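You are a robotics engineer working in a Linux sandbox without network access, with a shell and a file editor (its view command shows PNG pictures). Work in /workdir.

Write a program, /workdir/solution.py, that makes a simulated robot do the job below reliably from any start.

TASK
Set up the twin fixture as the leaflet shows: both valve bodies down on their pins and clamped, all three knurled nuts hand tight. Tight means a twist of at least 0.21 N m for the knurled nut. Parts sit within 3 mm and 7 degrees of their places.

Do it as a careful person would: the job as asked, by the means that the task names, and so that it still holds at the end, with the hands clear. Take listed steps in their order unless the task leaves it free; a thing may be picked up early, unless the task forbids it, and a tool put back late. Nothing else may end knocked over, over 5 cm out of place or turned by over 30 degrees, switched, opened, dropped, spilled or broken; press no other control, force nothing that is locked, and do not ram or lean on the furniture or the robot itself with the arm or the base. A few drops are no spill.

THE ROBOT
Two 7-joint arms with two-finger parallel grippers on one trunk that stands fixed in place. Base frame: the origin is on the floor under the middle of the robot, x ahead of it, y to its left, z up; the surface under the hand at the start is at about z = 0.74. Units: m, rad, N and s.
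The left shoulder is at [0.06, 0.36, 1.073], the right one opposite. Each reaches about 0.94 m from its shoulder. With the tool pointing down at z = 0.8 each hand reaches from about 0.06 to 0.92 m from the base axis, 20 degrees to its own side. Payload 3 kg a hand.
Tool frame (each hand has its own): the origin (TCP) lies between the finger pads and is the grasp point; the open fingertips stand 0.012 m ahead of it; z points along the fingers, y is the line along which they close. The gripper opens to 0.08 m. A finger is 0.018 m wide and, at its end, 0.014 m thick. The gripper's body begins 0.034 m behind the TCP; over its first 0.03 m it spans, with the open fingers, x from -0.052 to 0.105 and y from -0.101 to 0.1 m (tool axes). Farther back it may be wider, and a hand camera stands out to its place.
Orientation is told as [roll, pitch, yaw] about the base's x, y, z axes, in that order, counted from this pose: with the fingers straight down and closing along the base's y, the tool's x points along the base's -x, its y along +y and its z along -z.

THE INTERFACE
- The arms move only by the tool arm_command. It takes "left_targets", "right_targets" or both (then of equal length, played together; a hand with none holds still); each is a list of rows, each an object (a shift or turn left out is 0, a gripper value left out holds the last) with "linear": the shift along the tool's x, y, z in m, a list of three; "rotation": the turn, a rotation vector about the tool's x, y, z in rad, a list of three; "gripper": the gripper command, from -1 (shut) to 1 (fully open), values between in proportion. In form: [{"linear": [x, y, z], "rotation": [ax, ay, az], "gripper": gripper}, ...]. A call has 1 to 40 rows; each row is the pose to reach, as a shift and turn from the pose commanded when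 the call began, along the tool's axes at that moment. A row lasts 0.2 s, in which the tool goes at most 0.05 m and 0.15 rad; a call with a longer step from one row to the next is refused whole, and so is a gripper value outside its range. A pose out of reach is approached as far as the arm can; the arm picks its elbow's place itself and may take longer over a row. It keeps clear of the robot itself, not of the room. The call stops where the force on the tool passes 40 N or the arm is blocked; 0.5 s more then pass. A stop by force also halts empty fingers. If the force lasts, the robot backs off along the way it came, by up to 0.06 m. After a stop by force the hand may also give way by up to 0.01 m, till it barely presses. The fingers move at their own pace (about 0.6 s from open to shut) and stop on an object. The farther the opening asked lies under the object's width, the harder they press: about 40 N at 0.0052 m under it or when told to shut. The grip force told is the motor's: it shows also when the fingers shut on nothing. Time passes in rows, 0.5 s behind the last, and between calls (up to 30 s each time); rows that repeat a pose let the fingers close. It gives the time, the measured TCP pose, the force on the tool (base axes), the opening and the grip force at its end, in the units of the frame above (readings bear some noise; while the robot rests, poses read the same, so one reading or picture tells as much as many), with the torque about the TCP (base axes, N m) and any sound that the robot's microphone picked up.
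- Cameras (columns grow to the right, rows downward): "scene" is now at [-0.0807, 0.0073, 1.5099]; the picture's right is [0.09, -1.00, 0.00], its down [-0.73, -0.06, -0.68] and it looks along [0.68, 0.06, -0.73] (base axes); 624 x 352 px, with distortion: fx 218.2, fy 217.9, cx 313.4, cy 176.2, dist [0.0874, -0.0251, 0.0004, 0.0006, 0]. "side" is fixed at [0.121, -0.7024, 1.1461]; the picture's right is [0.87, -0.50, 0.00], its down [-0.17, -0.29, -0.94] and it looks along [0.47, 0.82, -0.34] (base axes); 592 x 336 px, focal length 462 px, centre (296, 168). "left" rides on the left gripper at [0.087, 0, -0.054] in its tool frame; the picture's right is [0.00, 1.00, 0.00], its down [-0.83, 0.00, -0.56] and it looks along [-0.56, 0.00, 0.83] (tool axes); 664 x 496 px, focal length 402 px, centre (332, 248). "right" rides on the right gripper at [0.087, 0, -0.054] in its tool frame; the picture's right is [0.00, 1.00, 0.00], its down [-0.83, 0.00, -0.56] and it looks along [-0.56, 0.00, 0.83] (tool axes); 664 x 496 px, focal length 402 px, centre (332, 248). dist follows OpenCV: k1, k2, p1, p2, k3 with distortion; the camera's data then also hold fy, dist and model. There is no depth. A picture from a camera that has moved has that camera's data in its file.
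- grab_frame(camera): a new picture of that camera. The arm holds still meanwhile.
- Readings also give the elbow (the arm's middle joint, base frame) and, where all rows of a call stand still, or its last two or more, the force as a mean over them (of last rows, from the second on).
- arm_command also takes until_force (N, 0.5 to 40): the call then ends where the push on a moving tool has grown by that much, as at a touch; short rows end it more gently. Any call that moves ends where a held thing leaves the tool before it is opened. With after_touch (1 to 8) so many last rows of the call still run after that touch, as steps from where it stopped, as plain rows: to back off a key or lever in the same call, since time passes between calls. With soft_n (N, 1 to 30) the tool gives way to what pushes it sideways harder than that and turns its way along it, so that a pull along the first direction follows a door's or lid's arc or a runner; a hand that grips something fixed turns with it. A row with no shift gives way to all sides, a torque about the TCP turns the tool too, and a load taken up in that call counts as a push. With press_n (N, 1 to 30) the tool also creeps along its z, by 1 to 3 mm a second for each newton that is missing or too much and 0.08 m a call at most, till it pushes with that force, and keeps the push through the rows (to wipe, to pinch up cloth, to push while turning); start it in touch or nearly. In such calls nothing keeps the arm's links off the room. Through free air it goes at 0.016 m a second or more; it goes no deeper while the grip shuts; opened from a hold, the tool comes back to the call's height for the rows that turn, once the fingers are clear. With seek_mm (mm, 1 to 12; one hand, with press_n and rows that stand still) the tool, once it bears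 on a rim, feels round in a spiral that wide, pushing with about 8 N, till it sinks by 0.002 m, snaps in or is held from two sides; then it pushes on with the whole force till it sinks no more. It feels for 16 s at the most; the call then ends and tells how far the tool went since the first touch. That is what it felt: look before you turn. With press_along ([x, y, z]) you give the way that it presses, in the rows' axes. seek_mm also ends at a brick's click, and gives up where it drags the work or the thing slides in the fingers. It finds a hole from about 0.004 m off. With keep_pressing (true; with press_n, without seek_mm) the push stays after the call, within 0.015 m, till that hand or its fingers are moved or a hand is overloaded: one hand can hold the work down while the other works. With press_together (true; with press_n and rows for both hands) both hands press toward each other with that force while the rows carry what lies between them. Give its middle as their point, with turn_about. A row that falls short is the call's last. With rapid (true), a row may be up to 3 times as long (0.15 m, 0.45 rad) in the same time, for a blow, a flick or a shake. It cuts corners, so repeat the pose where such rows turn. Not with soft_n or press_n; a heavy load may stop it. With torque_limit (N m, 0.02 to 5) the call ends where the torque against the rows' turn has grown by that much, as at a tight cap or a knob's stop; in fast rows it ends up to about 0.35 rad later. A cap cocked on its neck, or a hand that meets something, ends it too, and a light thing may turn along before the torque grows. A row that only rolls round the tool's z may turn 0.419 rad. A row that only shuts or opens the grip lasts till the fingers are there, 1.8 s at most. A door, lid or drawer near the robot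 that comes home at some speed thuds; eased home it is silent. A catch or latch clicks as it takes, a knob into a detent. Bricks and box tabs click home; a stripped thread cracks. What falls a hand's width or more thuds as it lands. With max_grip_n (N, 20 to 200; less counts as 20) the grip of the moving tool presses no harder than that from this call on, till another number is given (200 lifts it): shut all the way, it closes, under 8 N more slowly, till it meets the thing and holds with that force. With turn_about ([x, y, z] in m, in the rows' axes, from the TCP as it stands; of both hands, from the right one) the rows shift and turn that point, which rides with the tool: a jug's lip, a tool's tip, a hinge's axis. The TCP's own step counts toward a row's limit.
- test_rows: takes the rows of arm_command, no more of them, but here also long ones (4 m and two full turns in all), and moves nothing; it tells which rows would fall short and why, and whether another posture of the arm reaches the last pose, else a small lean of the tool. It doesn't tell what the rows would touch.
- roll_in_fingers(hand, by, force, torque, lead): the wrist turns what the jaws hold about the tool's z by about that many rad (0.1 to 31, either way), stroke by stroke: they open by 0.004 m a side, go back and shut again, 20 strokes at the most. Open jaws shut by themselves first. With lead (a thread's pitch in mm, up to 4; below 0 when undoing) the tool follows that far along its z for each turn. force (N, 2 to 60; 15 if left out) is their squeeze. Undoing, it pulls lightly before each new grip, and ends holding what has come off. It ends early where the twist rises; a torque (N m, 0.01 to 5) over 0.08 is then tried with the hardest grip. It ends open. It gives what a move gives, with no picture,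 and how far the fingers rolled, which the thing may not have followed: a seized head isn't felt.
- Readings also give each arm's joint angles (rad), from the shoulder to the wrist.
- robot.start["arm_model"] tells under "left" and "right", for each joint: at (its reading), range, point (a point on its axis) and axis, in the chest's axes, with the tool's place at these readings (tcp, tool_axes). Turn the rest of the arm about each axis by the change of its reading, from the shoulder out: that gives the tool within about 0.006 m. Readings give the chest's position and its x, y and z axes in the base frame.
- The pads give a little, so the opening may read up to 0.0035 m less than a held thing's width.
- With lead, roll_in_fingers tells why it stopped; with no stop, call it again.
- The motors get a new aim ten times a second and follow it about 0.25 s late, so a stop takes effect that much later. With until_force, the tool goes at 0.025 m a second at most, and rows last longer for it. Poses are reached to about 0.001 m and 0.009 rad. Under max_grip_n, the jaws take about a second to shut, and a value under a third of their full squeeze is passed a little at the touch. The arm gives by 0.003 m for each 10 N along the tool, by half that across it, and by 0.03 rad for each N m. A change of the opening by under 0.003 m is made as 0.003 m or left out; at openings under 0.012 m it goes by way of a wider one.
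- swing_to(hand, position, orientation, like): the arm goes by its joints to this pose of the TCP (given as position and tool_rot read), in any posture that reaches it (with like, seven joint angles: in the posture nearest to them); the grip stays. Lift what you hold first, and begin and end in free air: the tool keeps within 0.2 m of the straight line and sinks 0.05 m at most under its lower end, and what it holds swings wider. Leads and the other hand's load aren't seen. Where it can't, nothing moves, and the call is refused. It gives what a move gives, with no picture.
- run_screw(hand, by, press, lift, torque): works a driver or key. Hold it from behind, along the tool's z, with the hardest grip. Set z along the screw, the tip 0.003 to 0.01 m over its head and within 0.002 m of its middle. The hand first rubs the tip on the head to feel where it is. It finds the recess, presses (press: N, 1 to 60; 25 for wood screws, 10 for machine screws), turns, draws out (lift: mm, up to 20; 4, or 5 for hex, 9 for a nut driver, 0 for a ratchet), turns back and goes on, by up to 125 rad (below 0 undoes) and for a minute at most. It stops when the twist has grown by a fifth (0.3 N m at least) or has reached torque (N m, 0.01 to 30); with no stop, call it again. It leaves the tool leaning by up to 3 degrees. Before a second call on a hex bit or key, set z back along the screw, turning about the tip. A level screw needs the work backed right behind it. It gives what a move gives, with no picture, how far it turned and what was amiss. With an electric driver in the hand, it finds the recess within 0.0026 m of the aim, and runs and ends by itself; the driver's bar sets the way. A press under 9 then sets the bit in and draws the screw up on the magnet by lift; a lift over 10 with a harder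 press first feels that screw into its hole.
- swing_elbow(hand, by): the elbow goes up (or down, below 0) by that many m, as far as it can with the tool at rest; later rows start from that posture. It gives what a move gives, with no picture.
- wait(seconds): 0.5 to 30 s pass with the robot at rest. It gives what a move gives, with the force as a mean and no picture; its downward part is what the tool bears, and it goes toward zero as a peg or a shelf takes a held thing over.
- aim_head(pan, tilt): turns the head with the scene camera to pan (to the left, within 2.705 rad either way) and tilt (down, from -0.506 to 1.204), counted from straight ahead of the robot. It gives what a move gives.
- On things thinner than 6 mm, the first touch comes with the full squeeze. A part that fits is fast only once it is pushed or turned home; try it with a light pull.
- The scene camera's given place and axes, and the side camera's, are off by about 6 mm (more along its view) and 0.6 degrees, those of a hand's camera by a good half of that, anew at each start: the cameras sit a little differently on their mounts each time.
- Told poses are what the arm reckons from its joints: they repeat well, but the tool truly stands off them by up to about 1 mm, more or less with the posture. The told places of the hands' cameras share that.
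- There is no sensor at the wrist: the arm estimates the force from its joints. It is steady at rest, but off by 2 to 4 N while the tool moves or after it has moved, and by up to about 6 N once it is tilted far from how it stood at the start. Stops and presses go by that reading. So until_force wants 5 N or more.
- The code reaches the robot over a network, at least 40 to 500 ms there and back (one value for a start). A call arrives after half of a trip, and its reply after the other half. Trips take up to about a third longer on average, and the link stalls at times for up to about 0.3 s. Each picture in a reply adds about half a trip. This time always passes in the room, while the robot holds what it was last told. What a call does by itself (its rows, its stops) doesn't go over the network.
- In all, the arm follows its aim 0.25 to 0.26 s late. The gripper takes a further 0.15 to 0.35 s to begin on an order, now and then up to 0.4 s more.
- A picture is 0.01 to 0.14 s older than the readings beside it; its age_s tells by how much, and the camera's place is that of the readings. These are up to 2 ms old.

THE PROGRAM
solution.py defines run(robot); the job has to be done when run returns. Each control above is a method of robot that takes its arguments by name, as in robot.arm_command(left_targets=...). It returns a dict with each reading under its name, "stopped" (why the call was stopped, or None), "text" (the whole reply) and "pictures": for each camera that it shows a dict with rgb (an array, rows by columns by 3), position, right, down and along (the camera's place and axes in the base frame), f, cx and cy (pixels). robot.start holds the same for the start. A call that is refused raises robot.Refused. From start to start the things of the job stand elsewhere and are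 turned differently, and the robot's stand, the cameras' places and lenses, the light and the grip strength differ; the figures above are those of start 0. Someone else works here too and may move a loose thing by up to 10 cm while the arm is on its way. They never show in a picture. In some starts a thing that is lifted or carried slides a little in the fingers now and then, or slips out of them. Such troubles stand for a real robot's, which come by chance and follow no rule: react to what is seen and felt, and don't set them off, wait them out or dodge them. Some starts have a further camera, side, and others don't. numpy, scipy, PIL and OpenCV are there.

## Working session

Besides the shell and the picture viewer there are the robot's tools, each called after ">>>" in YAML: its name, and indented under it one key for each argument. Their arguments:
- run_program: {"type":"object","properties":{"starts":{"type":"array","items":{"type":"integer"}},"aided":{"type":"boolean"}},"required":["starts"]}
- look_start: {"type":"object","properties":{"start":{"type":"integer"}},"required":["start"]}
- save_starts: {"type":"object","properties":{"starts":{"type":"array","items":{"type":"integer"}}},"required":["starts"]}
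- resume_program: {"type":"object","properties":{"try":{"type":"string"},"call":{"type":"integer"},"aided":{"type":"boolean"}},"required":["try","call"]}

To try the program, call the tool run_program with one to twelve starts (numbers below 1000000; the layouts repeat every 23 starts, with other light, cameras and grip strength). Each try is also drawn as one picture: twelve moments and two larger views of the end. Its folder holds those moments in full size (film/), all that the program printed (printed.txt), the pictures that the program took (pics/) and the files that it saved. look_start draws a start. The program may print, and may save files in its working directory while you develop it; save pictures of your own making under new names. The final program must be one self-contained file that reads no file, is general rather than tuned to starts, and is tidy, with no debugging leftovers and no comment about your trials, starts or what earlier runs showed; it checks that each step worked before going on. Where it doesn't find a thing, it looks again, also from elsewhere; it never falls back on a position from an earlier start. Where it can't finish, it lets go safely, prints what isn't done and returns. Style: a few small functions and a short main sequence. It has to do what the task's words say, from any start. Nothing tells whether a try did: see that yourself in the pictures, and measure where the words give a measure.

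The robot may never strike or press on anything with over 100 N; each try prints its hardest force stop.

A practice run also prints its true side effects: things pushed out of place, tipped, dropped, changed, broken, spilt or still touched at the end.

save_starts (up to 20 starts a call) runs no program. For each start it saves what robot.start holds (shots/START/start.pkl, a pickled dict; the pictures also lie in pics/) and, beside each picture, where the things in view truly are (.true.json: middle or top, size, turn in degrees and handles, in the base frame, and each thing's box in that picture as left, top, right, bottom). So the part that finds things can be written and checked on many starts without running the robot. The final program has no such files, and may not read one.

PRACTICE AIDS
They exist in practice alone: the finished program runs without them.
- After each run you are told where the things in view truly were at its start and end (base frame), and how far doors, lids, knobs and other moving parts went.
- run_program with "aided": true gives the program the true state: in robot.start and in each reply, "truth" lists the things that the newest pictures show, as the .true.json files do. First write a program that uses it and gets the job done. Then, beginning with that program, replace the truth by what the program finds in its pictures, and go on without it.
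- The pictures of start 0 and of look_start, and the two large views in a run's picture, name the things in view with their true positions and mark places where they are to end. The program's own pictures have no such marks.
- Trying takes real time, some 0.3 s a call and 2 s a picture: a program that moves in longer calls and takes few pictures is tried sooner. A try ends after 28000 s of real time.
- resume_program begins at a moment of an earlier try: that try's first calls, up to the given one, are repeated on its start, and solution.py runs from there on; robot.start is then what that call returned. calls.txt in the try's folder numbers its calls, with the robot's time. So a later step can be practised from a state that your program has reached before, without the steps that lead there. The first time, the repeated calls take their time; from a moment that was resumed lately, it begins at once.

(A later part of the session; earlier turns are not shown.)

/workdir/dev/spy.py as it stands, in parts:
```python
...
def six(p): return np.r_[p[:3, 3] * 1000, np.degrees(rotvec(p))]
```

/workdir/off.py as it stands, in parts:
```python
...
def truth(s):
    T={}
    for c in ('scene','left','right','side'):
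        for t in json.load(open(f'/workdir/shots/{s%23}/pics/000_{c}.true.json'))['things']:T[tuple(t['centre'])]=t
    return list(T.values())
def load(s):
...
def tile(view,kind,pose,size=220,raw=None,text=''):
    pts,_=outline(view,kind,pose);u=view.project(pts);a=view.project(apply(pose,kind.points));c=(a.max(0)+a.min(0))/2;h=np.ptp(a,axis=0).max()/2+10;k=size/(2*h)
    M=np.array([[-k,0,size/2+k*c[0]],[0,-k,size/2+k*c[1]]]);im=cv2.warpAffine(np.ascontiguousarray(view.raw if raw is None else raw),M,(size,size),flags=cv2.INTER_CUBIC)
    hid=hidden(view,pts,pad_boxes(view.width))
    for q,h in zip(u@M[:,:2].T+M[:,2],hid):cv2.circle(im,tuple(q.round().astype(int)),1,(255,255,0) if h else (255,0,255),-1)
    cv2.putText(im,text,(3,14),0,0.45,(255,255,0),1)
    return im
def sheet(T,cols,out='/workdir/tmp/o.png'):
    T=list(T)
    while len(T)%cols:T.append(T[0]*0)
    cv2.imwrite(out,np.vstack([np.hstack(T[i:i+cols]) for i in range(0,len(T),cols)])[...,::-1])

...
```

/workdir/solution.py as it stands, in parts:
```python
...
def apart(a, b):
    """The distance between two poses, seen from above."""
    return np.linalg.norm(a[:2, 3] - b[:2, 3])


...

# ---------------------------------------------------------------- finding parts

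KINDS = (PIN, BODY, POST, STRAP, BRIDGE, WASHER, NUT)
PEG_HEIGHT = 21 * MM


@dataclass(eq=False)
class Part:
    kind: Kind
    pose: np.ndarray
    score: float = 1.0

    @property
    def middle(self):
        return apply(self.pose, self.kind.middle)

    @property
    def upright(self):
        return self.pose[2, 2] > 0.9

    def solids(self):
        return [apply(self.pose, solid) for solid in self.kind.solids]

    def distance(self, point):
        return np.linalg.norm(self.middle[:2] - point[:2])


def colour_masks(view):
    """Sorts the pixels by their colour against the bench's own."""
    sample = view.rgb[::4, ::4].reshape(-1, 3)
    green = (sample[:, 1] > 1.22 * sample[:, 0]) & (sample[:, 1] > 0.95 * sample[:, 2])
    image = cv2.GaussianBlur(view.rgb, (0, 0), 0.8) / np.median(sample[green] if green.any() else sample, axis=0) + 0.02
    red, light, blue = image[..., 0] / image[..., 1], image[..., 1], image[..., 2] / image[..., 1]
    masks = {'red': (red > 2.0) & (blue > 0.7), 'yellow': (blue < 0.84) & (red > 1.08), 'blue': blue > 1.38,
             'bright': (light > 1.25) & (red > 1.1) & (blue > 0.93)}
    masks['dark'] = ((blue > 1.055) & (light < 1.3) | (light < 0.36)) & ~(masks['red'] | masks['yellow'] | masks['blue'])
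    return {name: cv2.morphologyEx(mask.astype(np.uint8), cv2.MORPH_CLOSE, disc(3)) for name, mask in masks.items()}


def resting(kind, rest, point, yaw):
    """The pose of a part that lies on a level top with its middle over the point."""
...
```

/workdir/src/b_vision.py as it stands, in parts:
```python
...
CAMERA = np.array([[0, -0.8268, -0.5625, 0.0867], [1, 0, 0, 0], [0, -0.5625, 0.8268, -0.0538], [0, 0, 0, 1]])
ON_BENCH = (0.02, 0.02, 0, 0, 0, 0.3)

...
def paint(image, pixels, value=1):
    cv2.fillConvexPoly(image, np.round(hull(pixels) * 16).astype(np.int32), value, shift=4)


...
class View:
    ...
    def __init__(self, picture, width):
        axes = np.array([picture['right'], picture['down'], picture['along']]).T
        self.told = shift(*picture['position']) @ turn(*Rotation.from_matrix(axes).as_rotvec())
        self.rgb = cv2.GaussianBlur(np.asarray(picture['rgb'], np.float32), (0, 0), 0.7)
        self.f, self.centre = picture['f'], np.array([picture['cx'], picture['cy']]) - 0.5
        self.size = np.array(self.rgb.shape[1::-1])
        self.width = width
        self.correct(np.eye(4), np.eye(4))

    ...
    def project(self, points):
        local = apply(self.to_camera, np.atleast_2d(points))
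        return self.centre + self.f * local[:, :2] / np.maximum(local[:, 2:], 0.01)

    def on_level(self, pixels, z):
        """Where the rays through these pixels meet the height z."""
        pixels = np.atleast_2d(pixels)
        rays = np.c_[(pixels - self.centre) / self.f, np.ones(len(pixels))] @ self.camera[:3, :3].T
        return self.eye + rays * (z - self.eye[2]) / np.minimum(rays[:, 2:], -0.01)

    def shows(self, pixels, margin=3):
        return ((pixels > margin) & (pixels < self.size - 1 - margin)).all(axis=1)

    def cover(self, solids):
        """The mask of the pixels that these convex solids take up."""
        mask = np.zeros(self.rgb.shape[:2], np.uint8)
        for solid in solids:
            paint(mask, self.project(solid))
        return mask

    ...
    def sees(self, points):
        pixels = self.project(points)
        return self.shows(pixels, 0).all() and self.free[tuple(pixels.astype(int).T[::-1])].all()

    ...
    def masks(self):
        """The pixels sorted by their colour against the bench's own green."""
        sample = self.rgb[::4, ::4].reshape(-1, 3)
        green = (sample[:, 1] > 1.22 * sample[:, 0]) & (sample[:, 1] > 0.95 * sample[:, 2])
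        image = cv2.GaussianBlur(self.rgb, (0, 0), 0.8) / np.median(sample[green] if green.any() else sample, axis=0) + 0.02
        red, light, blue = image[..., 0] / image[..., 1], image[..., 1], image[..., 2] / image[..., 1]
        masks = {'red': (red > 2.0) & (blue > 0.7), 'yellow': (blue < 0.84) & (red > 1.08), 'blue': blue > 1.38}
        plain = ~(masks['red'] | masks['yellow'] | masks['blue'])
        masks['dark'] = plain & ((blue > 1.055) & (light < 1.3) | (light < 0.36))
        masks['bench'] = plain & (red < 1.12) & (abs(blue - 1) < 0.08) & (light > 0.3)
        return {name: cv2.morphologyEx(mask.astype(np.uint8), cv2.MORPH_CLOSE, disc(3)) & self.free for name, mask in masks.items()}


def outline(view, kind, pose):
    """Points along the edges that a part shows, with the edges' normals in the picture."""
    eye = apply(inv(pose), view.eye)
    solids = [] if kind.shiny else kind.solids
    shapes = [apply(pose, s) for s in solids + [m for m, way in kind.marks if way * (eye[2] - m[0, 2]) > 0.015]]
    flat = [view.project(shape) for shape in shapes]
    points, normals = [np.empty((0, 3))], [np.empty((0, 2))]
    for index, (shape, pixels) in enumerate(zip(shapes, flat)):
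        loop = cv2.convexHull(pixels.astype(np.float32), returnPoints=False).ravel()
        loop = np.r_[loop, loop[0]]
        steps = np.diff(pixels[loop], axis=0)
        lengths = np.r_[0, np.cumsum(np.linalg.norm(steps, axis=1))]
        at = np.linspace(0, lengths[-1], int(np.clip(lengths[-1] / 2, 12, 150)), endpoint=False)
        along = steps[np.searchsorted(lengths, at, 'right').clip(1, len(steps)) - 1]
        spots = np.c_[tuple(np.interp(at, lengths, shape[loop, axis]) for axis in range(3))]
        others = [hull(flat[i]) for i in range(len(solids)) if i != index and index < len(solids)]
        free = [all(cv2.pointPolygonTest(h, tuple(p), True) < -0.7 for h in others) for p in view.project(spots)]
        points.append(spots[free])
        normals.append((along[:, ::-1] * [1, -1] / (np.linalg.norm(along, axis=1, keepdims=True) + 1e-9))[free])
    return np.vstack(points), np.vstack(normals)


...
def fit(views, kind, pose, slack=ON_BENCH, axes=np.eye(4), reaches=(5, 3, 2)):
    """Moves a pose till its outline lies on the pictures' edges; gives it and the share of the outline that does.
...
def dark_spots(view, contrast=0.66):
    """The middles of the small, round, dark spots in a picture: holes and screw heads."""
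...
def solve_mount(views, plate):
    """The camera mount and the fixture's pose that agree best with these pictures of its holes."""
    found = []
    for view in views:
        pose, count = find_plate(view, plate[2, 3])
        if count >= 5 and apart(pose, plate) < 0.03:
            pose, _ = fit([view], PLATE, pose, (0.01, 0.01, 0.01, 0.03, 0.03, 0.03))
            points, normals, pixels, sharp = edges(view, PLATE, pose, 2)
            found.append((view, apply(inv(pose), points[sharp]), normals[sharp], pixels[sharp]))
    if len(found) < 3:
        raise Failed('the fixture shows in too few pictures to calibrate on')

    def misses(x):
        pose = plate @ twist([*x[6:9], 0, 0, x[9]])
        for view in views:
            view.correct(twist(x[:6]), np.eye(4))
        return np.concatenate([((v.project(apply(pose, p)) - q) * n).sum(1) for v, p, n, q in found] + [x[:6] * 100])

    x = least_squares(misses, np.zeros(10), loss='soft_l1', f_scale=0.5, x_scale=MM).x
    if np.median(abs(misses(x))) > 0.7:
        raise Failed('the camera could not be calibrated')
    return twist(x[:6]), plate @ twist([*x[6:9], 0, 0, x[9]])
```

```bash
cd /workdir; cat > src/a_core.py <<'E'
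"""Sets up the twin fixture in the leaflet's order: pins, valve bodies, heel posts, clamps, washers, nuts.

Parts are found by fitting their outlines in the hand cameras, which are first calibrated on the fixture's
holes. Poses are 4 x 4 matrices in the base frame; a part's own origin is the middle of its foot.
"""
from dataclasses import dataclass
from functools import cached_property
from itertools import combinations, product

import cv2
import numpy as np
from scipy.ndimage import map_coordinates
from scipy.optimize import least_squares
from scipy.spatial.transform import Rotation

MM = 0.001
QUARTER = np.pi / 2
inv, norm = np.linalg.inv, np.linalg.norm


class Failed(Exception):
    """A step did not work out."""


# ---------------------------------------------------------------- poses

def shift(x=0.0, y=0.0, z=0.0):
    pose = np.eye(4)
    pose[:3, 3] = x, y, z
    return pose


def turn(x=0.0, y=0.0, z=0.0):
    pose = np.eye(4)
    pose[:3, :3] = cv2.Rodrigues(np.array([x, y, z], float))[0]
    return pose


def twist(six):
    return shift(*six[:3]) @ turn(*six[3:6])


def apply(pose, points):
    return points @ pose[:3, :3].T + pose[:3, 3]


def rotvec(pose):
    return Rotation.from_matrix(pose[:3, :3]).as_rotvec()


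def about(point, motion):
    return shift(*point) @ motion @ shift(*-np.asarray(point))


def raised(pose, height):
    return shift(z=height) @ pose


def heading(vector):
    return np.arctan2(vector[1], vector[0])


def wrap(angle):
    return (angle + np.pi) % (2 * np.pi) - np.pi


def spins(count):
    return np.array([turn(z=2 * np.pi * i / count) for i in range(count)])


SAME, DOWN = np.eye(4), turn(y=np.pi)


def tool_pose(point, yaw, pitch=0.0):
    """The tool at a point; a positive pitch raises its camera."""
    return shift(*point) @ turn(z=yaw) @ turn(y=pitch) @ DOWN


# ---------------------------------------------------------------- the things (sizes in mm)

def ring(diameter, z, x=0, y=0):
    angles = np.linspace(0, 2 * np.pi, 32, endpoint=False)
    return MM * np.c_[x + diameter / 2 * np.cos(angles), y + diameter / 2 * np.sin(angles), np.full(32, z)]


def lathe(*profile, y=0):
    return np.vstack([ring(*step, y=y) for step in profile])


def prism(width, *profile):
    return MM * np.array([[x, y, z] for x, z in profile for y in (-width / 2, width / 2)])


def block(length, width, low, high):
    return prism(width, *product((-length / 2, length / 2), (low, high)))


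def bores(low, high, *holes):
    return [(ring(d, z, x, y), way) for d, x, y in holes for z, way in ((high, 1), (low, -1))]


FLIPPED, ON_END, ON_SIDE = turn(x=np.pi), turn(y=-QUARTER), turn(x=QUARTER)


@dataclass(eq=False)
class Kind:
    name: str
    solids: list                # convex pieces
    marks: list = ()            # flat outlines, each with the way it faces (+1 up, -1 down)
    colour: str = ''
    tumbles: tuple = ()         # the other ways it can lie than upright
    symmetry: int = 0           # like turns about its axis; 0 if round
    reversible: bool = False    # both ends are alike
    shiny: bool = False         # its sides mirror the bench, so only its marks show
    grips: tuple = ()           # places for the pads: height, width there, the part's axis along that, depth in the jaws
    entry: float = 0.0          # how far above its seat it first meets the fixture

    def __post_init__(self):
        self.points = np.vstack(self.solids)
        self.height = self.points[:, 2].max()
        self.middle = np.array([0, 0, self.height / 2])


PIN = Kind('locating pin',
           [lathe((5.6, 0), (7.9, 2.3), (7.9, 12)), lathe((17, 12), (17.9, 12.5), (17.9, 21.5), (17, 22)),
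            lathe((7.9, 22), (7.9, 31.7), (5.6, 34))],
           colour='yellow', tumbles=(ON_END,), reversible=True, entry=12 * MM)
POST = Kind('heel post',
            [lathe((6.4, 0), (7.8, 1), (7.8, 12)), lathe((15.7, 12), (15.7, 41.8)), lathe((6, 42), (6, 47), (4, 49))],
            colour='red', tumbles=(ON_END,), entry=12 * MM)
BODY = Kind('valve body', [block(70, 50, 0, 20)],
            [(block(69.8, 49.8, 19.9, 19.9), 1)] + bores(0, 20, (8.6, -22, 0), (8.6, 22, 0), (12, 0, -12), (12, 0, 12)),
            symmetry=2, shiny=True, entry=12 * MM)
STRAP = Kind('strap clamp', [prism(25.6, (-35, 0), (-35, 12), (19, 12), (35, 5.2), (35, 0))],
             bores(0, 12, (9.4, 7, 0), (7, -23, 0)),
             colour='blue', tumbles=(FLIPPED, ON_SIDE, inv(ON_SIDE)), symmetry=1, entry=26 * MM)
BRIDGE = Kind('bridge clamp', [block(47.7, 25.7, 5.2, 17), block(28.5, 25.7, 0, 5.2)], bores(0, 17, (9.4, 0, 0)),
              colour='yellow', tumbles=(FLIPPED, ON_SIDE, ON_END), symmetry=2, entry=31 * MM)
WASHER = Kind('washer', [lathe((22.8, 0.4), (22.8, 4.6))], bores(0.6, 4.4, (9, 0, 0)), reversible=True, entry=14 * MM)
NUT = Kind('knurled nut', [lathe((18, 0), (18, 8)), lathe((29.6, 8.5), (29.6, 18.5))], bores(1, 17.8, (7.8, 0, 0)),
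           colour='dark', tumbles=(FLIPPED, ON_END), entry=2 * MM)
KINDS = (PIN, BODY, POST, BRIDGE, STRAP, WASHER, NUT)

# The fixture's origin is the middle of its top; its y runs along the studs.
HOLES = [(8.3, 0, y) for y in (-134, -72, -28, 28, 72, 134)]
SCREWS = [(12.8, x, y) for x in (-40, 40) for y in (-148, 148)]
STUDS = (0, -104, 104)
PLATE_HEIGHT = 20 * MM
PLATE = Kind('fixture', [block(112, 324, -20, 0)] + [lathe((9, 0), (9, 56), y=y) for y in STUDS],
             [(ring(d, 0, x, y), 1) for d, x, y in HOLES + SCREWS], shiny=True)
LEAFLET = prism(425, (0, 0), (150, 262), (191, 0))


@dataclass(eq=False)
class Part:
    kind: Kind
    pose: np.ndarray
    score: float = 1.0

    @property
    def middle(self):
        return apply(self.pose, self.kind.middle)

    @property
    def solids(self):
        return [apply(self.pose, solid) for solid in self.kind.solids]

    def distance(self, other):
        return norm(self.middle - other.middle)

    def lean(self, other):
        """The angle between the two poses, as far as it shows."""
        axes = (self.pose[:3, :3] * other.pose[:3, :3]).sum(0)
        upward = abs(axes[2]) if self.kind.reversible else axes[2]
        forward = (1, axes[0], abs(axes[0]))[self.kind.symmetry]
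        return np.arccos(np.clip(min(upward, forward), -1, 1))


def resting(kind, attitude, point):
    """The pose of a part that lies on a level top with its middle over the point."""
    pose = attitude @ shift(*-apply(attitude, kind.middle) @ attitude[:3, :3])
    return shift(point[0], point[1], point[2] - apply(pose, kind.points)[:, 2].min()) @ pose
E
python3 - <<'E'
p='/workdir/src/b_vision.py';s=open(p).read()
s=s.replace('''        image = cv2.GaussianBlur(self.rgb, (0, 0), 0.8) / np.median(sample[green] if green.any() else sample, axis=0) + 0.02
''','''        sample = sample[green] if green.any() else sample
        bench = np.median(sample[sample[:, 1] >= 0.8 * np.percentile(sample[:, 1], 80)], axis=0)
        image = cv2.GaussianBlur(self.rgb, (0, 0), 0.8) / bench + 0.02
''')
s=s.replace('''        sample = self.rgb[::4, ::4].reshape(-1, 3)
        green = (sample[:, 1] > 1.22 * sample[:, 0]) & (sample[:, 1] > 0.95 * sample[:, 2])
''','''        sample = self.rgb[::4, ::4].reshape(-1, 3)
        green = (sample[:, 1] > 1.22 * sample[:, 0]) & (sample[:, 1] > 0.95 * sample[:, 2])
''')
s=s.replace("np.linalg.norm","norm").replace("np.eye(4)","SAME").replace("apart(pose, plate) < 0.03","norm(pose - plate) < 0.05")
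s=s.replace("ON_BENCH = (0.02, 0.02, 0, 0, 0, 0.3)","ON_BENCH = (0.02, 0.02, 0, 0, 0, 0.3)")
s+='''

# ---------------------------------------------------------------- finding parts

def blob_guesses(view, kind, contour, z):
    """For each way a part can lie, the pose whose shape is most like a blob of its colour."""
    x, y, width, height = cv2.boundingRect(contour)
    corner = np.array([x - width // 2, y - height // 2])
    blob = cv2.fillPoly(np.zeros((2 * height, 2 * width), np.uint8), [contour - corner], 1)
    middle = np.argwhere(blob).mean(0)[::-1] + corner

    def likeness(pose):
        shape = np.zeros_like(blob)
        for solid in kind.solids:
            paint(shape, view.project(apply(pose, solid)) - corner)
        return (shape & blob).sum() / (shape | blob).sum()

    for rest in (SAME, *kind.tumbles):
        level = apply(resting(kind, rest, (0, 0, z)), kind.middle)[2]
        point = (*view.on_level(middle, level)[0, :2], z)
        if likeness(resting(kind, rest, point)) > 0.15:
            turns = 1 if kind.symmetry == 0 and abs(rest[2, 2]) > 0.9 else 24
            pose = max((resting(kind, spin @ rest, point) for spin in spins(turns)), key=likeness)
            if likeness(pose) > 0.5:
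                yield pose
                if turns > 1 and not kind.reversible:
                    yield about(apply(pose, kind.middle), turn(z=np.pi)) @ pose


def guesses(view, kind, spots, ground, z):
    """Rough poses on a top at height z, from coloured blobs and from holes."""
    if kind.colour:
        for contour in cv2.findContours(view.masks[kind.colour] & ground, cv2.RETR_EXTERNAL, cv2.CHAIN_APPROX_SIMPLE)[0]:
            if 60 < cv2.contourArea(contour) < 40000:
                yield from blob_guesses(view, kind, contour, z)
    holes = view.on_level(spots, z + kind.height - MM)[:, :2]
    if kind in (WASHER, NUT):
        yield from (shift(*hole, z) for hole in holes)
    if kind is BODY:
        for (a, b), (spacing, yaw) in product(combinations(holes, 2), ((44 * MM, 0), (24 * MM, QUARTER))):
            pose = shift(*(a + b) / 2, z) @ turn(z=heading(b - a) + yaw)
            if abs(norm(b - a) - spacing) < 2 * MM and (norm(holes - pose[:2, 3], axis=1) < 24 * MM).sum() >= 3:
                yield pose


def colour_match(view, part):
    """How well a part's shape agrees with the patch of its colour, from 0 to 1."""
    if not part.kind.colour:
        return 1.0
    shape = view.cover(part.solids) & view.free
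    patch = view.masks[part.kind.colour] & cv2.dilate(shape, np.ones((2 * int(np.sqrt(shape.sum()) / 6) + 1,) * 2))
    return min(1.0, (shape & patch).sum() / max((shape | patch).sum(), 1) / (0.6 if part.kind is NUT else 0.85))


def sightings(view, kinds, ground, levels):
    """The parts that one picture may show within the mask."""
    spots = np.reshape([spot for spot in dark_spots(view, 0.8) if view.shows(spot[None])[0] and ground[int(spot[1]), int(spot[0])]], (-1, 2))
    for kind, z in product(kinds, levels):
        for pose in guesses(view, kind, spots, ground, z):
            if view.sees(apply(pose, kind.middle)) and colour_match(view, Part(kind, pose)) > 0.3:
                part = Part(kind, *fit([view], kind, pose, reaches=(5, 3, 2) if kind.colour else (2.5, 2)))
                usual = pose[2, 2] > 0.9 and (z == max(levels)) == (kind is WASHER)
                part.score *= colour_match(view, part) * (1.0 if usual else 0.9)
                if part.score > 0.45:
                    yield part


def agree(a, b):
    return a.kind is b.kind and a.distance(b) < 4 * MM and a.lean(b) < 0.3


def vote(views, seen):
    """Scores each sighting by how well all pictures of its place bear it out."""
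    parts = []
    for part in sorted((part for found in seen for part in found), key=lambda part: -part.score):
        if not any(agree(part, other) for other in parts):
            scores = [max((other.score for other in found if agree(part, other)), default=0) for found in seen]
            witnesses = sum(score > 0 or view.sees(apply(part.pose, part.kind.points)) for view, score in zip(views, scores))
            parts.append(Part(part.kind, part.pose, sum(scores) / witnesses))
    return distinct(sorted((part for part in parts if part.score > 0.3), key=lambda part: -part.score))


def distinct(parts):
    """Of several parts at one place, the first."""
    kept = []
    for part in parts:
        if all(norm((part.middle - other.middle)[:2]) > (0.03 if BODY in (part.kind, other.kind) else 0.016) for other in kept):
            kept.append(part)
    return kept
'''
open(p,'w').write(s)
E
cat > t7.py <<'E'
from off import *
K={'locating pin':PIN,'heel post':POST,'valve body':BODY,'strap clamp':STRAP,'bridge clamp':BRIDGE,'thick washer':WASHER,'knurled nut':NUT}
TT=[]
for s in map(int,sys.argv[1:]):
    V,cal=load(s);plate=cal['left'][1];t0=time.time();z=plate[2,3]-.02
    S=[]
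    for v in V:
        og=v.cover([apply(plate,block(600,1340,-20,-20))+[0.05,0,0]])&v.free
        S.append(list(sightings(v,KINDS,og,(z,z+.0205))))
    D=vote(V,S);T=truth(s);print(s,len(D),round(time.time()-t0,1))
    for t in T:
        c=np.array(t['centre']);m=[p for p in D if norm(p.middle-c)<.01]
        if not m or m[0].kind is not K[t['name']] or (m[0].pose[2,2]>.9)!=(not t['tilt']) or m[0].score<.65 or norm(m[0].middle-c)>.0025 or (m[0].kind.symmetry and m[0].lean(Part(m[0].kind,turn(z=np.radians(t['yaw']))))>.05):
            print('  ',t['name'],t['centre'],[(round(norm(p.middle-c)*1e3,1),round(p.score,2)) for p in m],[[f"{p.kind.name[:3]}{p.pose[2,2]:.0f}:{p.score:.2f}" for p in f if norm(p.middle-c)<.008] for f,v in zip(S,V) if v.sees(c)])
    for p in D:
        if not any(norm(p.middle-np.array(t['centre']))<.01 for t in T):print('   extra',p.kind.name,p.middle*1e3,round(p.score,2),p.pose[2,2].round())
E
(python3 t7.py 2 3 4 6 > tmp/a.txt 2>&1 & python3 t7.py 12 14 16 17 > tmp/b.txt 2>&1; wait); cat tmp/a.txt tmp/b.txt | cut -c1-260
```

```text
2 17 13.8
   locating pin [0.504, 0.077, 0.749] [(np.float64(1.6), np.float64(0.39))] [['loc0:0.46'], [], ['loc0:0.48'], ['loc0:0.54'], ['loc0:0.60'], ['loc0:0.51'], [], ['loc0:0.52']]
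   strap clamp [0.421, -0.557, 0.746] [(np.float64(1.2), np.float64(0.59))] [['str1:0.59']]
   thick washer [0.651, -0.296, 0.763] [(np.float64(1.2), np.float64(0.34))] [['was1:0.63'], ['was1:0.80'], ['was1:0.96'], [], [], [], [], []]
   thick washer [0.658, -0.355, 0.763] [(np.float64(0.6), np.float64(0.61))] [['was1:0.60'], ['was1:0.94'], ['was1:0.91'], [], []]
   extra knurled nut [ 888.05 -421.01  749.27] 0.68 1.0
3 15 13.6
   locating pin [0.51, 0.284, 0.749] [(np.float64(2.4), np.float64(0.32))] [[], [], ['loc0:0.65'], ['loc0:0.46'], ['loc0:0.57'], ['loc0:0.69'], [], [], ['loc0:0.53']]
   locating pin [0.771, 0.496, 0.757] [(np.float64(1.5), np.float64(0.53))] [['loc1:0.76'], [], ['loc1:0.88'], ['loc1:1.00'], ['loc1:0.87']]
   locating pin [0.432, 0.294, 0.757] [(np.float64(2.6), np.float64(0.79))] [['loc1:0.61'], ['loc1:0.71'], ['loc1:0.86'], ['loc1:0.85'], ['loc1:0.94']]
   thick washer [0.783, -0.073, 0.763] [] [[], ['was1:0.70'], ['was1:0.67'], [], [], []]
   thick washer [0.751, -0.124, 0.763] [] [[], ['was1:0.73'], ['was1:0.62'], [], []]
   thick washer [0.72, -0.175, 0.763] [(np.float64(3.7), np.float64(0.41))] [['was1:0.68'], ['was1:0.56'], []]
   knurled nut [0.735, -0.272, 0.749] [(np.float64(3.0), np.float64(0.83))] [['knu1:0.87', 'knu-1:0.65', 'knu0:0.46'], ['knu1:0.63', 'knu-1:0.57', 'knu1:0.64'], ['knu1:0.98', 'knu-1:0.65', 'knu0:0.49', 'knu1:0.98'], ['knu1:0.81', 'knu-1:0.67']]
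   extra knurled nut [ 384.26 -114.32  747.81] 0.87 1.0
4 19 14.0
   locating pin [0.723, 0.112, 0.749] [(np.float64(0.9), np.float64(0.41))] [['loc0:0.58'], [], [], ['loc0:0.69'], [], ['loc0:0.72'], ['loc0:0.63'], ['loc0:0.56'], [], ['loc0:0.54'], ['loc0:0.65'], ['loc0:0.56']]
   thick washer [0.808, -0.2, 0.763] [(np.float64(2.8), np.float64(0.34))] [[], ['was1:0.82'], ['was1:0.64'], ['was1:0.56'], [], [], [], []]
   thick washer [0.794, -0.258, 0.763] [(np.float64(2.5), np.float64(0.4))] [[], ['was1:0.76'], ['was1:0.61'], ['was1:0.62'], []]
   thick washer [0.779, -0.316, 0.763] [(np.float64(2.5), np.float64(0.44))] [[], ['was1:0.71'], ['was1:0.62']]
   extra knurled nut [457.49 -69.25 749.44] 0.5 1.0
   extra knurled nut [868.83 700.55 754.99] 0.34 0.0
   extra knurled nut [849.02 691.72 775.49] 0.33 0.0
6 15 19.2
   locating pin [0.547, -0.017, 0.749] [(np.float64(0.8), np.float64(0.44))] [['loc0:0.57'], ['loc0:0.51'], ['loc0:0.80'], ['loc0:0.56'], ['loc0:0.48'], [], ['loc0:0.85'], [], [], ['loc0:0.66']]
   thick washer [0.775, -0.29, 0.763] [] [[], ['was1:0.93'], ['was1:0.51'], [], []]
   thick washer [0.759, -0.347, 0.763] [] [[], ['was1:0.80'], []]
   thick washer [0.742, -0.405, 0.763] [(np.float64(1.3), np.float64(0.44))] [[], ['was1:0.68'], ['was1:0.65']]
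   knurled nut [0.564, -0.262, 0.749] [(np.float64(1.0), np.float64(0.63))] [['knu1:0.57', 'knu-1:0.54', 'knu1:0.57'], ['knu1:0.77', 'knu-1:0.69', 'knu1:0.80'], ['knu1:0.82', 'knu-1:0.62', 'knu1:0.82'], ['knu1:0.96', 'knu-1:0.72', 'knu0:0.51', 'knu1:0.96'], ['
   extra knurled nut [ 428.63 -252.76  749.46] 0.83 1.0
12 17 18.2
   locating pin [0.718, 0.335, 0.757] [(np.float64(1.2), np.float64(0.64))] [['loc1:0.81'], ['loc1:0.46'], ['loc1:0.48'], ['loc1:0.85'], ['loc1:0.88'], ['loc1:0.83']]
   thick washer [0.662, -0.223, 0.763] [(np.float64(1.1), np.float64(0.36))] [[], ['was1:0.62'], ['was1:0.71'], ['was1:0.81'], [], [], []]
   thick washer [0.651, -0.281, 0.763] [(np.float64(1.3), np.float64(0.56))] [['was1:0.70'], ['was1:0.80'], ['was1:0.75'], ['was1:0.53'], []]
   thick washer [0.639, -0.34, 0.763] [(np.float64(1.3), np.float64(0.56))] [['was1:0.72'], ['was1:0.78'], ['was1:0.73'], ['was1:0.51']]
   knurled nut [0.432, 0.034, 0.749] [(np.float64(0.8), np.float64(0.63))] [['knu1:0.68', 'knu-1:0.53', 'knu1:0.72'], ['knu1:0.93', 'knu-1:0.61', 'knu1:0.93'], ['knu1:0.61', 'knu1:0.61'], ['knu-1:0.51'], ['knu1:0.78', 'knu-1:0.58', 'knu1:0.77'], ['knu1:0.66', 
   knurled nut [0.421, -0.033, 0.749] [(np.float64(1.4), np.float64(0.55))] [['knu1:0.66', 'knu-1:0.58', 'knu1:0.66'], ['knu1:0.82', 'knu1:0.80'], ['knu1:0.60', 'knu1:0.59'], [], ['knu1:0.65', 'knu-1:0.53', 'knu1:0.64'], ['knu1:0.65', 'knu-1:0.61', 'knu1:0.64'
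   extra knurled nut [ 503.69 -339.05  749.42] 0.72 1.0
14 18 11.7
   locating pin [0.77, 0.588, 0.757] [(np.float64(0.2), np.float64(0.4))] [[], ['loc1:0.81']]
   thick washer [0.674, -0.07, 0.763] [(np.float64(0.9), np.float64(0.37))] [[], ['was1:0.72'], [], ['was1:1.00'], ['was1:0.50'], [], [], ['was1:0.74'], [], []]
   thick washer [0.673, -0.13, 0.763] [] [[], [], ['was1:0.49'], [], ['was1:0.86'], []]
   thick washer [0.672, -0.19, 0.763] [(np.float64(0.9), np.float64(0.64))] [['was1:0.68'], ['was1:0.66'], ['was1:0.65'], ['was1:0.57']]
   extra heel post [911.34 586.18 747.7 ] 0.54 0.0
   extra knurled nut [465.93  27.55 749.1 ] 0.49 1.0
   extra locating pin [751.74 583.71 777.35] 0.33 1.0
16 15 20.7
   strap clamp [0.682, -0.304, 0.746] [(np.float64(2.9), np.float64(0.83))] [['str1:0.99', 'str1:0.67', 'str-1:0.59', 'str-1:0.82'], ['str1:0.61'], ['str1:0.72', 'str1:0.61', 'str-1:0.71', 'str-1:0.49'], [], ['str1:0.99', 'str1:0.62', 'str-1:0.60', 'str-1:0.70
   thick washer [0.836, -0.278, 0.763] [] [[], ['was1:0.72'], [], [], [], ['was1:0.83'], ['was1:0.66'], [], []]
   thick washer [0.829, -0.337, 0.763] [] [[], ['was1:0.77'], ['was1:0.68'], [], []]
   thick washer [0.823, -0.397, 0.763] [] [[], ['was1:0.65'], [], []]
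   knurled nut [0.849, -0.112, 0.749] [(np.float64(2.9), np.float64(0.75))] [['knu1:0.80', 'knu-1:0.56', 'knu1:0.82'], ['knu1:0.83', 'knu-1:0.58', 'knu1:0.83'], ['knu1:0.75', 'knu-1:0.58', 'knu1:0.75'], ['knu1:1.00', 'knu-1:0.55'], ['knu1:0.84'], ['knu1:0.59']
   knurled nut [0.802, -0.515, 0.749] [(np.float64(3.0), np.float64(0.88))] [['was1:0.46', 'knu1:0.96', 'knu-1:0.63', 'knu0:0.55'], ['knu1:0.80', 'knu-1:0.67', 'knu0:0.47', 'knu1:0.80']]
   extra knurled nut [ 657.25 -425.4   748.56] 0.93 1.0
   extra locating pin [932.89 307.12 776.81] 0.4 1.0
17 16 19.0
   thick washer [0.822, -0.329, 0.763] [(np.float64(1.2), np.float64(0.38))] [[], ['was1:0.93'], ['was1:0.59'], ['was1:0.75'], [], [], []]
   thick washer [0.788, -0.378, 0.763] [(np.float64(0.6), np.float64(0.46))] [[], ['was1:0.93'], ['was1:0.46']]
   thick washer [0.754, -0.428, 0.763] [] [[], ['was1:0.64'], []]
   extra knurled nut [ 827.74 -101.57  749.  ] 0.5 1.0
```

```bash
cd /workdir; cat > t11.py <<'E'
from off import *
T=[]
for s in (2,3,6,16):
    V,cal=load(s)
    w=[t for t in truth(s) if t['name']=='thick washer'][0];pose=shift(*w['centre'][:2],.761);n=0
    for v in V:
        if v.sees(apply(pose,WASHER.points)) and n<5:
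            n+=1;sp=dark_spots(v,.8);d=norm(sp-v.project(apply(pose,np.array([0,0,.004]))),axis=1)
            g=shift(*v.on_level(sp[d.argmin()],.7645)[0,:2],.7605) if d.min()<6 else pose
            p,sc=fit([v],WASHER,g,reaches=(2.5,2));T.append(tile(v,WASHER,p,190,text=f'{d.min():.1f} {sc:.2f}'))
    T+=[T[0]*0]*(5-n)
    w=[t for t in truth(s) if t['tilt'] and 'pin' in t['name']];n=0
    if w:
      pose=resting(PIN,ON_END,(*w[0]['centre'][:2],.74))
      for v in V:
        if v.sees(apply(pose,PIN.points)) and n<5:
            n+=1;p,sc=fit([v],PIN,pose);T.append(tile(v,PIN,p,190,text=f'{sc:.2f} {colour_match(v,Part(PIN,p)):.2f}'))
    T+=[T[0]*0]*(5-n)
sheet(T,10)
E
python3 t11.py
```

```text
(no output)
```

View /workdir/tmp/o.png

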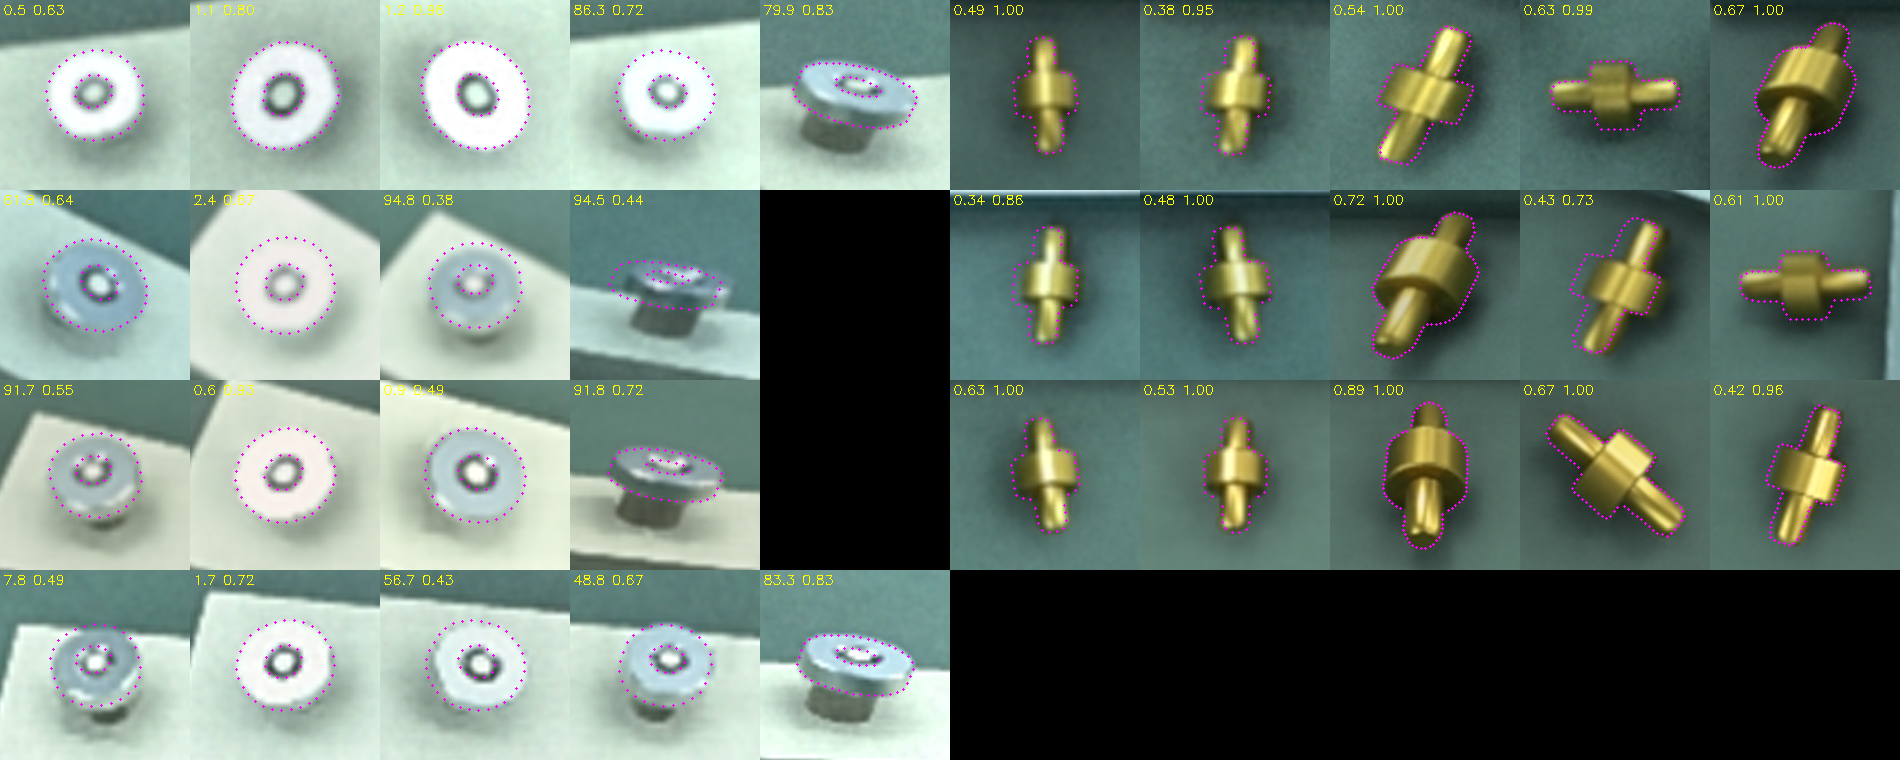

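```bash
cd /workdir; python3 - <<'E'
p='/workdir/src/b_vision.py';s=open(p).read()
s=s.replace('''    slope = norm(colours[:, 4:] - colours[:, :-4], axis=2) / np.sqrt(colours.sum(2).mean(1, keepdims=True) + 30)
''','''    light = colours.sum(2, keepdims=True) + 30
    shades = colours / np.sqrt(light.mean(1, keepdims=True)) * LW.get(kind.colour, 1)
    shades = np.dstack([shades, CW.get(kind.colour, 0) * colours / light])
    slope = norm(shades[:, 4:] - shades[:, :-4], axis=2)
''')
open(p,'w').write(s)
E
cat > t12.py <<'E'
import off
from off import *
K={'locating pin':PIN,'heel post':POST,'strap clamp':STRAP,'bridge clamp':BRIDGE,'knurled nut':NUT}
data=[]
for s in (2,3,4,6,12,16):
    V,cal=load(s)
    for t in truth(s):
        if t['name'] in K:
            k=K[t['name']];pose=resting(k,ON_END if t['tilt'] else turn(z=np.radians(t['yaw'])),(*t['centre'][:2],.74))
            data.append((k,t['tilt'],pose,[v for v in V if v.sees(apply(pose,k.points))][:6]))
for lw,cw in ((1,0),(1,20),(0.5,20),(0.25,20),(0.1,20)):
    off.LW={c:lw for c in('yellow','red','blue','dark')};off.CW={c:cw for c in('yellow','red','blue','dark')}
    R={}
    for k,tl,pose,Vs in data:
        F=[fit([v],k,pose) for v in Vs];P=np.array([apply(p,k.middle) for p,_ in F])
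        R.setdefault(k.name[:4]+('L' if tl else ''),[]).extend([(sc,d) for (_,sc),d in zip(F,norm(P-np.median(P,0),axis=1)*1e3)])
    print(lw,cw,{k:(np.percentile(np.array(r)[:,0],[15,50]).round(2).tolist(),float(np.mean(np.array(r)[:,1]).round(2))) for k,r in R.items()})
E
python3 t12.py
```

```text
1 0 {'loca': ([0.62, 0.83], 0.95), 'locaL': ([0.44, 0.56], 0.88), 'heel': ([0.94, 1.0], 0.51), 'stra': ([0.67, 0.86], 0.44), 'brid': ([0.81, 0.91], 0.44), 'knur': ([0.61, 0.78], 0.58), 'heelL': ([0.96, 0.97], 0.55)}
1 20 {'loca': ([0.64, 0.86], 0.92), 'locaL': ([0.47, 0.6], 0.69), 'heel': ([0.7, 0.89], 0.63), 'stra': ([0.69, 0.89], 0.43), 'brid': ([0.8, 0.91], 0.44), 'knur': ([0.58, 0.73], 0.61), 'heelL': ([0.86, 0.86], 0.52)}
0.5 20 {'loca': ([0.64, 0.85], 0.92), 'locaL': ([0.53, 0.69], 0.53), 'heel': ([0.46, 0.73], 0.79), 'stra': ([0.8, 0.92], 0.42), 'brid': ([0.83, 0.93], 0.51), 'knur': ([0.46, 0.61], 1.15), 'heelL': ([0.84, 0.85], 0.49)}
0.25 20 {'loca': ([0.72, 0.91], 0.85), 'locaL': ([0.71, 0.85], 0.49), 'heel': ([0.43, 0.7], 0.85), 'stra': ([0.7, 0.81], 0.49), 'brid': ([0.72, 0.86], 0.61), 'knur': ([0.31, 0.42], 1.78), 'heelL': ([0.84, 0.85], 0.49)}
0.1 20 {'loca': ([0.64, 0.88], 0.89), 'locaL': ([0.69, 0.81], 0.52), 'heel': ([0.41, 0.61], 0.86), 'stra': ([0.66, 0.79], 0.57), 'brid': ([0.62, 0.81], 0.74), 'knur': ([0.26, 0.33], 2.02), 'heelL': ([0.82, 0.84], 0.49)}
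```

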